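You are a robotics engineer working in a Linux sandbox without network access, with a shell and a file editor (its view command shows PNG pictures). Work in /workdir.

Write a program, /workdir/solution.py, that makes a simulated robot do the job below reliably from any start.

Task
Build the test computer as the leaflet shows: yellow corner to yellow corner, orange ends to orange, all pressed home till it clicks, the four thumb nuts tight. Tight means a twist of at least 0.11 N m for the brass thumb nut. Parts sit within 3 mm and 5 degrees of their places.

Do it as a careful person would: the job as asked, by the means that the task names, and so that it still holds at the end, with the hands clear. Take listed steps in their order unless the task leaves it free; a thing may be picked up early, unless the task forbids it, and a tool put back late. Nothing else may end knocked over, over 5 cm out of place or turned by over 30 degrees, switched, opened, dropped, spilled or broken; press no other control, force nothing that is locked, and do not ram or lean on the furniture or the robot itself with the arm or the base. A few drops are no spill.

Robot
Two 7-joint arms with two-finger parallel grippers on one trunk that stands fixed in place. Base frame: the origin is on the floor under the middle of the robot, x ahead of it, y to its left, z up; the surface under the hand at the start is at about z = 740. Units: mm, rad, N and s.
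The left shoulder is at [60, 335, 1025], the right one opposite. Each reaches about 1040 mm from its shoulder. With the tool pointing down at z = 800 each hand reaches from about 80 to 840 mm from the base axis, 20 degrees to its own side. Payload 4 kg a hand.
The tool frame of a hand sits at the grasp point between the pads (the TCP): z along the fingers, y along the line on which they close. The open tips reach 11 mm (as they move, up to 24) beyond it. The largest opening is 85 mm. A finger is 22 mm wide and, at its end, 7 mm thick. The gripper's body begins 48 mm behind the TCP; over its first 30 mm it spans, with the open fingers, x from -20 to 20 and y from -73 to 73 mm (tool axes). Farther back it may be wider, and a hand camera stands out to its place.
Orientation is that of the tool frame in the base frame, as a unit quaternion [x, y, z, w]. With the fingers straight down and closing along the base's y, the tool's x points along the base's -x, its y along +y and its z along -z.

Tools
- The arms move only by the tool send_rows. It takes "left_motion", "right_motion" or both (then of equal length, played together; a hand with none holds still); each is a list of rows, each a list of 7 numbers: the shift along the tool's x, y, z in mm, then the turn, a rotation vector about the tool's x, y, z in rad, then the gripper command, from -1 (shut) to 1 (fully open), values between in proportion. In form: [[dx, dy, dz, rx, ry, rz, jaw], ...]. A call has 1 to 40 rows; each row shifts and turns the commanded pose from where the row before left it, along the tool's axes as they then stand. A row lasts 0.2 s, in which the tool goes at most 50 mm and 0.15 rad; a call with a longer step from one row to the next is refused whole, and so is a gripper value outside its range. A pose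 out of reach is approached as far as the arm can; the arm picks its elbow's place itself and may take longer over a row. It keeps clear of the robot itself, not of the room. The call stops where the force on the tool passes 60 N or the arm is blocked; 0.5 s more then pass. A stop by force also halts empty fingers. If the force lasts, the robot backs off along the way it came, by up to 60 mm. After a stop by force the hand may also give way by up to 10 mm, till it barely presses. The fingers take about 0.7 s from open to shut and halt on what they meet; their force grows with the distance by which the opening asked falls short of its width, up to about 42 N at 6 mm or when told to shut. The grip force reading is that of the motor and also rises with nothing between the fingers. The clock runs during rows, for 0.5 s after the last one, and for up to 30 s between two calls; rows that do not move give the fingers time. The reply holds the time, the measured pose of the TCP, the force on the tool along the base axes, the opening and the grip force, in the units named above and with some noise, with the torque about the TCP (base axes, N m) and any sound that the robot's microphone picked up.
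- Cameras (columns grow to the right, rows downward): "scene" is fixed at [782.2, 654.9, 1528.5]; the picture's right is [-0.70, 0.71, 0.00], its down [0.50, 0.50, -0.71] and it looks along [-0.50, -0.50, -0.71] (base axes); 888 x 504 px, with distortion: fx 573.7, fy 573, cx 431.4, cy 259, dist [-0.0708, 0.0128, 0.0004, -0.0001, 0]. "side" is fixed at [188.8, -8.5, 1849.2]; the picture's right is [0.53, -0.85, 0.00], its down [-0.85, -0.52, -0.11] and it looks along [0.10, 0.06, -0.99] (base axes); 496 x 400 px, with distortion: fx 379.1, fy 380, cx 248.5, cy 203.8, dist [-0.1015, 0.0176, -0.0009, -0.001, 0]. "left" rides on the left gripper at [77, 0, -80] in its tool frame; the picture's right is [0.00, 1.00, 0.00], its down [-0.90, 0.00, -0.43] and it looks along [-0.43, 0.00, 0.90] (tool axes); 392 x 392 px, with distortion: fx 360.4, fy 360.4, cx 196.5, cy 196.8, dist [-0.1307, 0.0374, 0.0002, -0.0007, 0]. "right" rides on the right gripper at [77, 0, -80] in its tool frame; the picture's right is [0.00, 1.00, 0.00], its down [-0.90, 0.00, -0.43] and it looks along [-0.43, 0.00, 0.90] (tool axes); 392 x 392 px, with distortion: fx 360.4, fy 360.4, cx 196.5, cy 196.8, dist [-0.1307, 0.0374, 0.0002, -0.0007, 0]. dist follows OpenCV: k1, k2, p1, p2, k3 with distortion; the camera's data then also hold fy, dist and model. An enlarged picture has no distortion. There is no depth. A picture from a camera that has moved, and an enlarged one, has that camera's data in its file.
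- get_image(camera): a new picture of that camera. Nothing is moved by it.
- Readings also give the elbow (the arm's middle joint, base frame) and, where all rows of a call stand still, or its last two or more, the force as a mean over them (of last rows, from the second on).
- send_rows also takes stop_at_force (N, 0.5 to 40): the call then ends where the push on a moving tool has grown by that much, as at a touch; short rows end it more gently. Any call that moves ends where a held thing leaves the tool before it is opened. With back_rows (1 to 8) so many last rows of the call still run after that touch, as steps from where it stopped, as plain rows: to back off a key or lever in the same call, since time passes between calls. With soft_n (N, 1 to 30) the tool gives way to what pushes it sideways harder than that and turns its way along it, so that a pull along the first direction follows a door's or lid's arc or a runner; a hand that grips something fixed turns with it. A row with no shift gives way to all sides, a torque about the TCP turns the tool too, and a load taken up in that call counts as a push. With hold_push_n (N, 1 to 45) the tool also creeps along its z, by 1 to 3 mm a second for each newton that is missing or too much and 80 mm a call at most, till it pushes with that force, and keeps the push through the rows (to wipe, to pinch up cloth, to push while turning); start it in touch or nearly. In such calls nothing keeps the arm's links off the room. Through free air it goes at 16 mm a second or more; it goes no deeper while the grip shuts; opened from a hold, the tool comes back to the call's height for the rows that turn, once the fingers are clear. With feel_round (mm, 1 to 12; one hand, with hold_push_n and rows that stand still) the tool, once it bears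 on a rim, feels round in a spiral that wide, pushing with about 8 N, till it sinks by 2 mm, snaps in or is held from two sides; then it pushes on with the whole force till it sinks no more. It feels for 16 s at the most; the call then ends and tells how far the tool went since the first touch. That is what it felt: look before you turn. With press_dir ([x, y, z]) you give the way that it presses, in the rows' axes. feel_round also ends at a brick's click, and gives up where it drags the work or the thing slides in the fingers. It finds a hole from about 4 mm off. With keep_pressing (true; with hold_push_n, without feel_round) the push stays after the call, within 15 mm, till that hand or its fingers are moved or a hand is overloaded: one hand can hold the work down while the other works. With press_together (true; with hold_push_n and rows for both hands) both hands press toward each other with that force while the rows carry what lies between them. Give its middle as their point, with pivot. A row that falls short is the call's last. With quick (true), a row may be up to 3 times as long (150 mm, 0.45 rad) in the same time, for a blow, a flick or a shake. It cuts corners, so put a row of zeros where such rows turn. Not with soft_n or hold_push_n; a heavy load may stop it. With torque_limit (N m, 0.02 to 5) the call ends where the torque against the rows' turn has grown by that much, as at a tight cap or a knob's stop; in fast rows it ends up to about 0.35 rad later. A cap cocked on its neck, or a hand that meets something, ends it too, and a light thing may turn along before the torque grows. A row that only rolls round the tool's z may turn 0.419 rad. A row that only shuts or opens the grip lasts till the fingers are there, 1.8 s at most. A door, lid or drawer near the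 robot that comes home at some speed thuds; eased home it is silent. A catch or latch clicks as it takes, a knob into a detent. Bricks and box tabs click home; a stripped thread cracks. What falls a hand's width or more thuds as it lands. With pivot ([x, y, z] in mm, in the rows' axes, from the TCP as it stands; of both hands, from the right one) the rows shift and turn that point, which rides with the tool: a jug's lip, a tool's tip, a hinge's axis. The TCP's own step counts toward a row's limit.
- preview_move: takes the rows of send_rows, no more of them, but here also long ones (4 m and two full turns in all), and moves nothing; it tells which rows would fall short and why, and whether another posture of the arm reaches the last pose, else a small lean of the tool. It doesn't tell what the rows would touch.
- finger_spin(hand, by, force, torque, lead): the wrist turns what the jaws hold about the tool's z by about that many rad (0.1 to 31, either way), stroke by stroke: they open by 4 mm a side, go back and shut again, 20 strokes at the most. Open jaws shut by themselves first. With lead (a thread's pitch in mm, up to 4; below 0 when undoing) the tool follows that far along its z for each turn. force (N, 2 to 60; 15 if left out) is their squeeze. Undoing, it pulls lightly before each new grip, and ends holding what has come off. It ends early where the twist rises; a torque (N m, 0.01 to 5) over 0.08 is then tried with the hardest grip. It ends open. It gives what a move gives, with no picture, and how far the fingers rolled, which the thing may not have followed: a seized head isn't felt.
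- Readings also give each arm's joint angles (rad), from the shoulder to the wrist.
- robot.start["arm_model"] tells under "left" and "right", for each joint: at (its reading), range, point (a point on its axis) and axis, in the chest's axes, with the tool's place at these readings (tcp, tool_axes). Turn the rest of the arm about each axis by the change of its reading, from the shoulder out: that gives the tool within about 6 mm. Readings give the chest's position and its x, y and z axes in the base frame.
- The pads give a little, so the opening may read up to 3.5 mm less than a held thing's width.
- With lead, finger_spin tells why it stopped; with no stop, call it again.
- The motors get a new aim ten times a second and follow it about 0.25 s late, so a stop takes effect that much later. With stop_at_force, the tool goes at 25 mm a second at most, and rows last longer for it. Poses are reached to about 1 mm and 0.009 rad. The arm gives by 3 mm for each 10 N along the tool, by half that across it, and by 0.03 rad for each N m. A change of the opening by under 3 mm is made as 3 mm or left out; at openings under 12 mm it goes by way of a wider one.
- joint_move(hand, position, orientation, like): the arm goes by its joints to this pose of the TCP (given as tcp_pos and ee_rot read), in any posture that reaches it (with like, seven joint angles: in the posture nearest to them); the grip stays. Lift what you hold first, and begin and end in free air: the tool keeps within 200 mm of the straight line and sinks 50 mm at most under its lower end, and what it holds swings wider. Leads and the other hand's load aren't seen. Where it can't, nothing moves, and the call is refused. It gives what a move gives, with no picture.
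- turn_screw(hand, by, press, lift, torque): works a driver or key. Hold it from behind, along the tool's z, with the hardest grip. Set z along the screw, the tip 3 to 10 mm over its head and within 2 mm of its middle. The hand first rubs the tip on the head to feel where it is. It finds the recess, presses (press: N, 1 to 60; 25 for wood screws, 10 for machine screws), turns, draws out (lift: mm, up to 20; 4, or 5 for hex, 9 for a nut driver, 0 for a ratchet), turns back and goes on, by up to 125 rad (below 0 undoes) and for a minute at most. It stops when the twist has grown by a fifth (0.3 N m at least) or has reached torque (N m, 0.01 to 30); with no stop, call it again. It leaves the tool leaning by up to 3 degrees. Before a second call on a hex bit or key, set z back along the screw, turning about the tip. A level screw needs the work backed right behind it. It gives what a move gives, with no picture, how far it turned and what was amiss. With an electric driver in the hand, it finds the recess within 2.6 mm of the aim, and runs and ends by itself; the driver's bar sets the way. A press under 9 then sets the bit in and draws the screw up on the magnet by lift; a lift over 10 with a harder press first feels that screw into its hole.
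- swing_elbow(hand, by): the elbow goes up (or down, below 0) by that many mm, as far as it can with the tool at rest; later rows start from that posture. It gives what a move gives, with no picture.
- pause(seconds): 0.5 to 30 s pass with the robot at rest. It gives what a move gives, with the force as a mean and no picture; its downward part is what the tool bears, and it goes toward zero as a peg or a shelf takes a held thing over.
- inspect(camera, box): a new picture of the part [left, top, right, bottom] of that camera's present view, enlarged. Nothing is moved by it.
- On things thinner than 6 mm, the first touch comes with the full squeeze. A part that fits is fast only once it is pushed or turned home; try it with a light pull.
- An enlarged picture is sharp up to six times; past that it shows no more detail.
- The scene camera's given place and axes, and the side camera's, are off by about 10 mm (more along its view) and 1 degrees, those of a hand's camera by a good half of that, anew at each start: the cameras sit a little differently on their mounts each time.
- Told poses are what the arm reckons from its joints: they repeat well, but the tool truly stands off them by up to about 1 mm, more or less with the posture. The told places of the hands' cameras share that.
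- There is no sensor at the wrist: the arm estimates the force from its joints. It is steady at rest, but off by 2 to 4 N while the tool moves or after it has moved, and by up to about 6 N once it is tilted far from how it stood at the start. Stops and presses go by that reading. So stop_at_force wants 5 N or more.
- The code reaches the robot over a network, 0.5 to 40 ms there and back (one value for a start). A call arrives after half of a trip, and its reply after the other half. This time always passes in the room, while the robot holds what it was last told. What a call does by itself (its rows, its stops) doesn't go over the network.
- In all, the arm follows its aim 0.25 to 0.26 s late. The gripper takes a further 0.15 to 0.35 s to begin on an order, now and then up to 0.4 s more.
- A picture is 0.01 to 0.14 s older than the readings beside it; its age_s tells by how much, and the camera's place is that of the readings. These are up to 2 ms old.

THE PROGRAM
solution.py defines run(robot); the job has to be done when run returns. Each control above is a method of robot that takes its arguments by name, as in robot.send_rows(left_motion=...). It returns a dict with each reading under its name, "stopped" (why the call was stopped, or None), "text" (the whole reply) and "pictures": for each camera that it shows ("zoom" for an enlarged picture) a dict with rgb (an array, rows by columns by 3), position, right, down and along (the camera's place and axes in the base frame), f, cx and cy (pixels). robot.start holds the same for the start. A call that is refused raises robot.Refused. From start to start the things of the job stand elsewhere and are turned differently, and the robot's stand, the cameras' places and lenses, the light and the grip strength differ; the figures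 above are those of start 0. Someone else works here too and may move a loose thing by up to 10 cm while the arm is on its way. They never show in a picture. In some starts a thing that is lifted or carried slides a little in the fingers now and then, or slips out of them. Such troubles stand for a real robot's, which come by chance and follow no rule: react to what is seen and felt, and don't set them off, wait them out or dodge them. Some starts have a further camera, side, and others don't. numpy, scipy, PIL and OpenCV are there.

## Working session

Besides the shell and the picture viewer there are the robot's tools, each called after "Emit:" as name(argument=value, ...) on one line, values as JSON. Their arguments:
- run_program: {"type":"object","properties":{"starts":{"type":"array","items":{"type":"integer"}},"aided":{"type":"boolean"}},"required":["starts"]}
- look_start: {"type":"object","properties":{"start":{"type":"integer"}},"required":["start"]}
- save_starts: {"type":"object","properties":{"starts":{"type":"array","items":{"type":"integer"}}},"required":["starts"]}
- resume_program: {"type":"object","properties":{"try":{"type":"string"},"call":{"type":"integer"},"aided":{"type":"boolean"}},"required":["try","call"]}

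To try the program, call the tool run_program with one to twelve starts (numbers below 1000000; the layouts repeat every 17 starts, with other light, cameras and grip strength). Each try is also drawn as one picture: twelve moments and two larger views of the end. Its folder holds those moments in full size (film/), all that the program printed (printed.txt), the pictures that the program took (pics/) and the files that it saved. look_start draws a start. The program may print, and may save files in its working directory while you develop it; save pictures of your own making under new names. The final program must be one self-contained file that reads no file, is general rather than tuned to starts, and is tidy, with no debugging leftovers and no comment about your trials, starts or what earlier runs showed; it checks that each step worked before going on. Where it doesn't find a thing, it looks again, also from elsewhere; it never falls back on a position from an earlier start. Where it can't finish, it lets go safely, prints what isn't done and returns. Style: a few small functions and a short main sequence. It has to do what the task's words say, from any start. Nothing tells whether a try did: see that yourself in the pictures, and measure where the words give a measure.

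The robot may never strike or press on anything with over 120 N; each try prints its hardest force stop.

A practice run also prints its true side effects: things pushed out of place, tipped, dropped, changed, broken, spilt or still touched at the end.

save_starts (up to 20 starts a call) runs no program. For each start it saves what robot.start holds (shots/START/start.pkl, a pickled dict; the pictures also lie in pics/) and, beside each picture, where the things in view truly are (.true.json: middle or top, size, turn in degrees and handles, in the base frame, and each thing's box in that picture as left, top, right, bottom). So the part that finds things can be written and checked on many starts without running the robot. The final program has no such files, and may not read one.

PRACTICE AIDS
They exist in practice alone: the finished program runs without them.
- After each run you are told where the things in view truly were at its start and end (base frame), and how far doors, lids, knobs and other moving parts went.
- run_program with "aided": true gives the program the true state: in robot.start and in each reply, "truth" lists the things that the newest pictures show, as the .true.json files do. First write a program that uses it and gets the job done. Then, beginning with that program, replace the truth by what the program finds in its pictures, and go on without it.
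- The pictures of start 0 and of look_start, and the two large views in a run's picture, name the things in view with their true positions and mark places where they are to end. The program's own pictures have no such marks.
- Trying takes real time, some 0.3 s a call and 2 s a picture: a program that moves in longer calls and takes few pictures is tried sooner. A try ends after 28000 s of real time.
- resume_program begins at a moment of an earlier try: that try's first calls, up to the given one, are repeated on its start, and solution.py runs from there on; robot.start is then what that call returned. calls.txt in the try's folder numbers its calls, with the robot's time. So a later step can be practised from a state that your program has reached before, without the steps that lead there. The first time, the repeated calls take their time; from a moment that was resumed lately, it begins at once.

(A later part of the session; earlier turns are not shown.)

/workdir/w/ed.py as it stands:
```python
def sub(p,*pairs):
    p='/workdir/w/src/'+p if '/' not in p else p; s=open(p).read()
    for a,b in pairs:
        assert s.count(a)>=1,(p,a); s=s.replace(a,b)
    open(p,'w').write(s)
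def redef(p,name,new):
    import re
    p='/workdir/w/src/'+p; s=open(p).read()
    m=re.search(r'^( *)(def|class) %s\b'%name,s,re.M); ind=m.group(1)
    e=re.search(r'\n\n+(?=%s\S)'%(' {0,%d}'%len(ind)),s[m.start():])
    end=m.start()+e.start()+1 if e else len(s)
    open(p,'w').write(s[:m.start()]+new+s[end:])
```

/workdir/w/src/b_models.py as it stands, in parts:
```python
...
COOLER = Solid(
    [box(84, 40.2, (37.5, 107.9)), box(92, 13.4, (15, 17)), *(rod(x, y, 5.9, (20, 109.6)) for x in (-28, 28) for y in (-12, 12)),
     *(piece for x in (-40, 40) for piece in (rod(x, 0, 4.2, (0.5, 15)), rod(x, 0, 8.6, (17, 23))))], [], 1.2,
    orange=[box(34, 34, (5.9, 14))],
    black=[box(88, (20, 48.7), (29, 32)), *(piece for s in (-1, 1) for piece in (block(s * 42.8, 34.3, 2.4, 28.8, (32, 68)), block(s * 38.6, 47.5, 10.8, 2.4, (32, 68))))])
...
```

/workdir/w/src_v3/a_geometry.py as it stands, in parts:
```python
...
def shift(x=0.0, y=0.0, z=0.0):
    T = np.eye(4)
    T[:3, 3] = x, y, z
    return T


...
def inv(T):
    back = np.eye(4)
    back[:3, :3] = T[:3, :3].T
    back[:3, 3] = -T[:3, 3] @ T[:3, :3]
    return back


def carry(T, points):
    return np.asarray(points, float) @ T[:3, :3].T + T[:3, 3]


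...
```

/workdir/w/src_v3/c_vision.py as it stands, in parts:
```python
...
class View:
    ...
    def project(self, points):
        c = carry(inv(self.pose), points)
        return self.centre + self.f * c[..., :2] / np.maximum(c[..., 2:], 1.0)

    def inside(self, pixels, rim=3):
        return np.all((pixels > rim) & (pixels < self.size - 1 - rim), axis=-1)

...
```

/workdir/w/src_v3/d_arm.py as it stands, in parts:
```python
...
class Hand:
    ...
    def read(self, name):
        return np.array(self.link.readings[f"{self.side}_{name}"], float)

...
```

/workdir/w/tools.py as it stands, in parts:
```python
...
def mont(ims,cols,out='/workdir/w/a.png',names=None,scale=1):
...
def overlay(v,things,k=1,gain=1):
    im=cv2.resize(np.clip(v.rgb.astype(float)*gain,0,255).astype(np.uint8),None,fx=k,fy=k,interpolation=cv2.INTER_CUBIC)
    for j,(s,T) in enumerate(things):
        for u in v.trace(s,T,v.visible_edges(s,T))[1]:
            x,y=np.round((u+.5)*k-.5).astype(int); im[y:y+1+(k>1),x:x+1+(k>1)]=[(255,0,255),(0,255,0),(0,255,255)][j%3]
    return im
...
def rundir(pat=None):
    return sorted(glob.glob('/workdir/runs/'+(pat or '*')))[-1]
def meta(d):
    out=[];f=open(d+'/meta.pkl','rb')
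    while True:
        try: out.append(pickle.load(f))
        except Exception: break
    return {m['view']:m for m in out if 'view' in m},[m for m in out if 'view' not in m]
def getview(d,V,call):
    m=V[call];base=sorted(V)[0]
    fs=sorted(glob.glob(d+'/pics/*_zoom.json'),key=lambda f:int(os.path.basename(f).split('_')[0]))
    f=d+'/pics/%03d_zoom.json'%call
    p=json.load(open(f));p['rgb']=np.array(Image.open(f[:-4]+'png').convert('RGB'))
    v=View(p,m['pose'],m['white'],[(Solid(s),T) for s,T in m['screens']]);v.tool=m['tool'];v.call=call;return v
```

View /workdir/runs/024_start20/film.png

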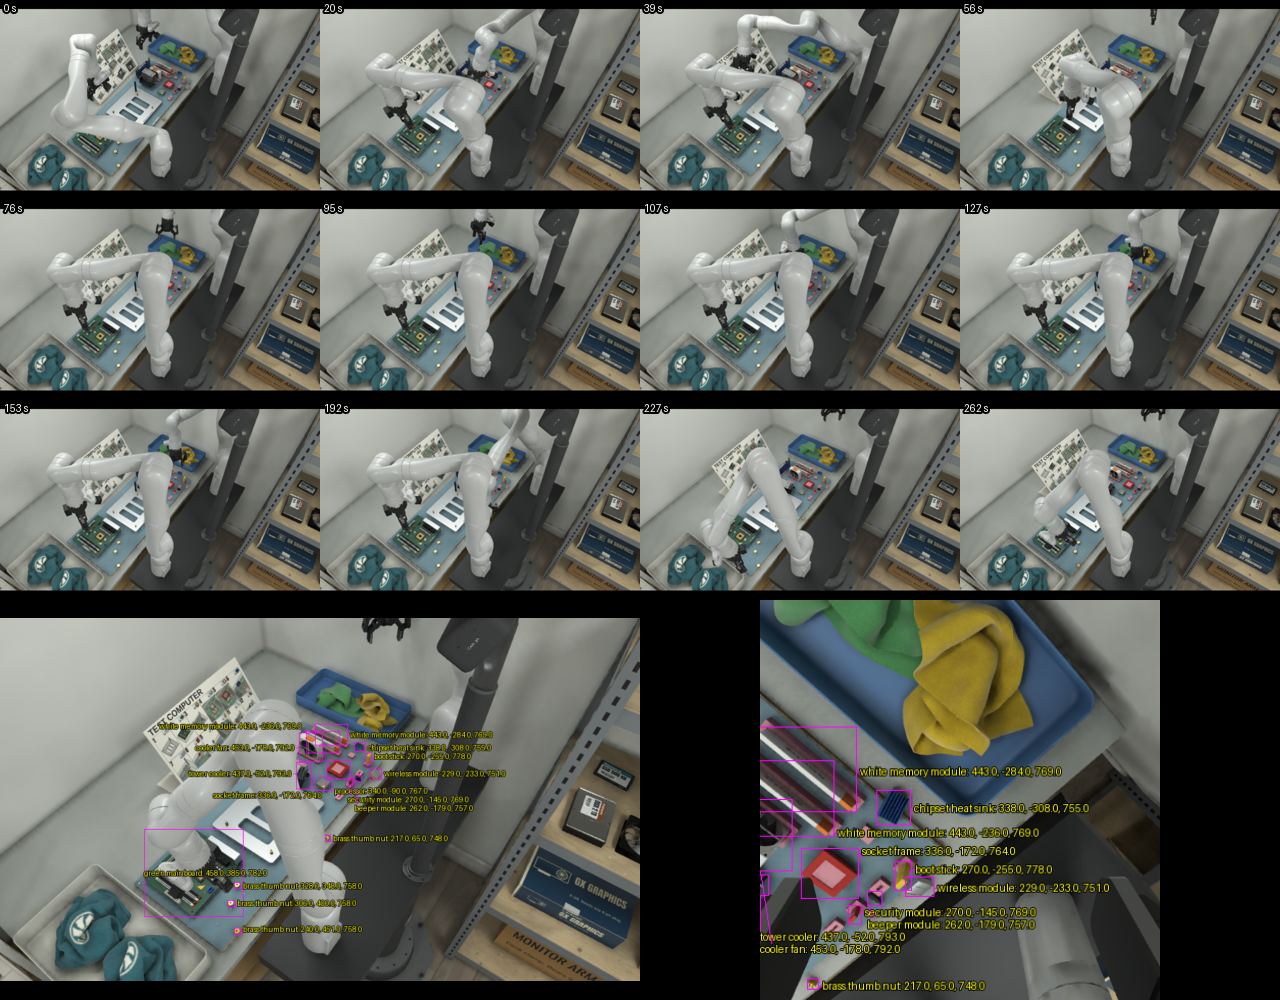

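```bash
cd /workdir; grep cooler runs/024_start20/log.txt; cat > /tmp/d.py <<'EOF'
exec(open('/workdir/w/tools.py').read())
d=rundir('024_start20');V,D=meta(d);T=shift(453,-110,753);P=carry(T,(0,0,50));ims=[];nm=[]
tm={int(l.split()[0]):l.split()[1] for l in open(d+'/calls.txt')}
for c in V:
    v=getview(d,V,c);u=v.project(P)
    if v.inside(u,-30) and carry(inv(v.pose),P)[2]>50 and np.linalg.norm(V[c]['point'][:2]-P[:2])<400:
        ims.append(overlay(v,[(COOLER,T)] ,1,1.2));nm.append('%d t%s'%(c,tm[c]))
mont(ims[:15],5,names=nm,scale=.8);print(nm)
EOF
python3 /tmp/d.py
```

```text
[60 84 c10] confirm tower cooler [ 0.3  0.3  0.   0.2  0.  -0. ] 0.52
[66 90 c11] confirm cooler fan [ 0.3 -0.3 -0.   0.  -0.5 -0. ] 0.53Traceback (most recent call last):
  File "/tmp/d.py", line 5, in <module>
    v=getview(d,V,c);u=v.project(P)
  File "<string>", line 105, in getview
FileNotFoundError: [Errno 2] No such file or directory: '/workdir/runs/024_start20/pics/005_zoom.json'
```

View /workdir/w/a.png

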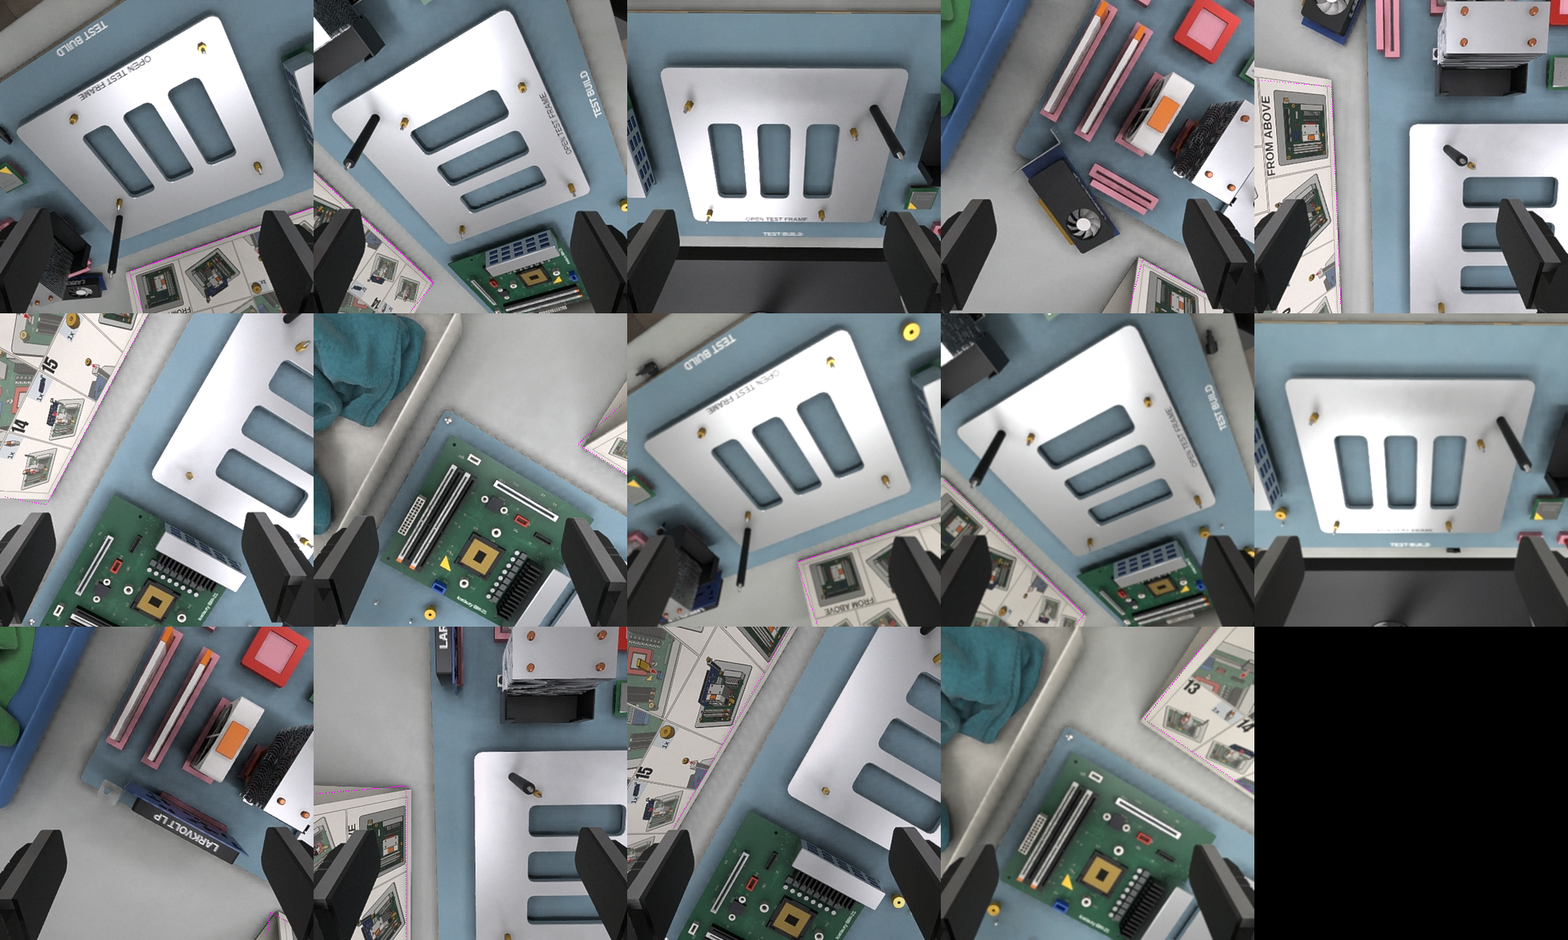

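```bash
cd /workdir; ls runs/024_start20/pics | grep zoom.json | tr '\n' ' ' | cut -c1-400; echo; ls runs/024_start20/pics | grep -c zoom.json; grep -c inspect runs/024_start20/calls.txt; head -12 runs/024_start20/calls.txt; ls runs/024_start20/pics | tail -4
```

```text
002_zoom.json 003_zoom.json 006_zoom.json 007_zoom.json 008_zoom.json 016_zoom.json 019_zoom.json 024_zoom.json 028_zoom.json 033_zoom.json 036_zoom.json 045_zoom.json 050_zoom.json 058_zoom.json 061_zoom.json 066_zoom.json 069_zoom.json 073_zoom.json 076_zoom.json 080_zoom.json 083_zoom.json 087_zoom.json 090_zoom.json 094_zoom.json 097_zoom.json 101_zoom.json 104_zoom.json 108_zoom.json 111_zoom

63
63
1 3.6 s send_rows
2 3.6 s inspect
3 3.7 s inspect
4 5.2 s send_rows
5 5.3 s inspect
6 5.3 s inspect
7 5.8 s inspect
8 8.8 s swing_elbow
9 14.4 s send_rows
10 16.1 s swing_elbow
11 18.9 s send_rows
12 19.6 s send_rows
230_zoom.json
230_zoom.png
233_zoom.json
233_zoom.png
```

```bash
cd /workdir; python3 - <<'EOF'
exec(open('/workdir/w/ed.py').read())
sub('/workdir/w/tools.py',("""    m=V[call];base=sorted(V)[0]
""","""    m=V[call];calls=[int(l.split()[0]) for l in open(d+'/calls.txt') if l.split()[-1]=='inspect']
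"""),("""    f=d+'/pics/%03d_zoom.json'%call
""","""    f=fs[calls.index(call)-len(calls)]
"""))
EOF
python3 /tmp/d.py
```

```text
['16 t22.9', '23 t34.6', '57 t80.5', '60 t83.6', '63 t86.5', '66 t89.7', '69 t92.3', '72 t95.6', '117 t139.8', '147 t182.8', '159 t201.1', '162 t203.1', '165 t205.9']
```

View /workdir/w/a.png

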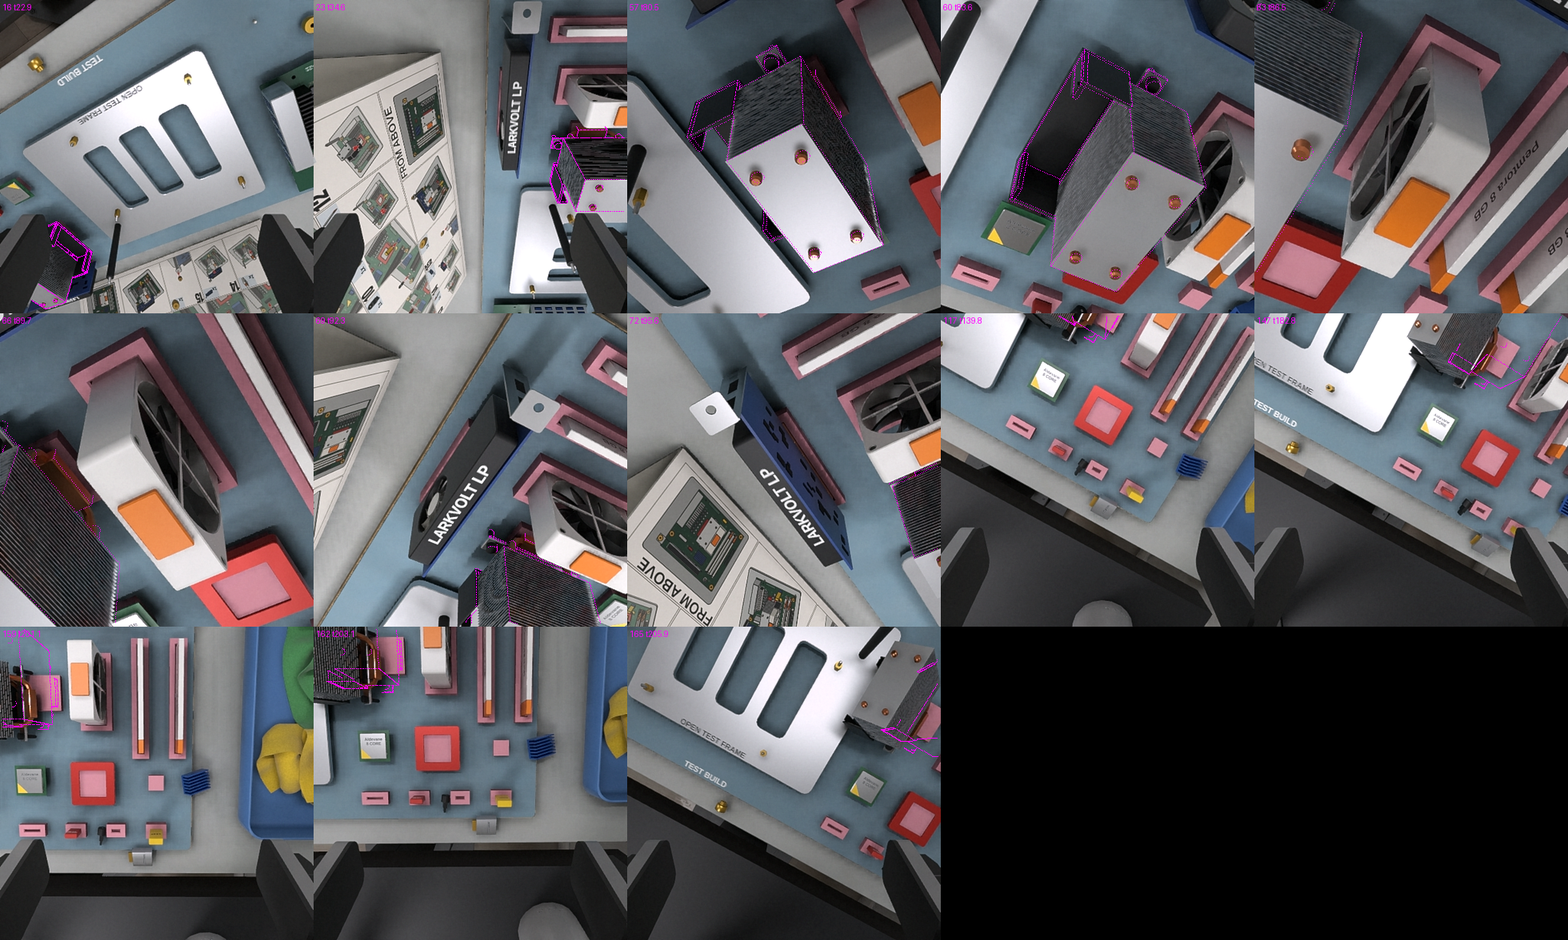

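```bash
cd /workdir; wc -l w/src/*; cat w/build.sh
```

```text
  174 w/src/a_geometry.py
  178 w/src/b_models.py
  236 w/src/c_vision.py
  195 w/src/d_arm.py
  119 w/src/e_bench.py
  187 w/src/f_find.py
  123 w/src/g_plan.py
  213 w/src/h_skills.py
   71 w/src/z_main.py
 1496 total
#!/bin/bash
# build.sh [flags as python] -> solution.py = src + dev (+ flags);  build.sh final -> src only
cd /workdir
if [ "$1" = final ]; then cat w/src/*.py > solution.py; else { cat w/src/*.py w/dev.py; for a in "$@"; do if [ -f "$a" ]; then cat "$a"; else echo "$a"; fi; done; } > solution.py; fi
python3 -m py_compile solution.py
```

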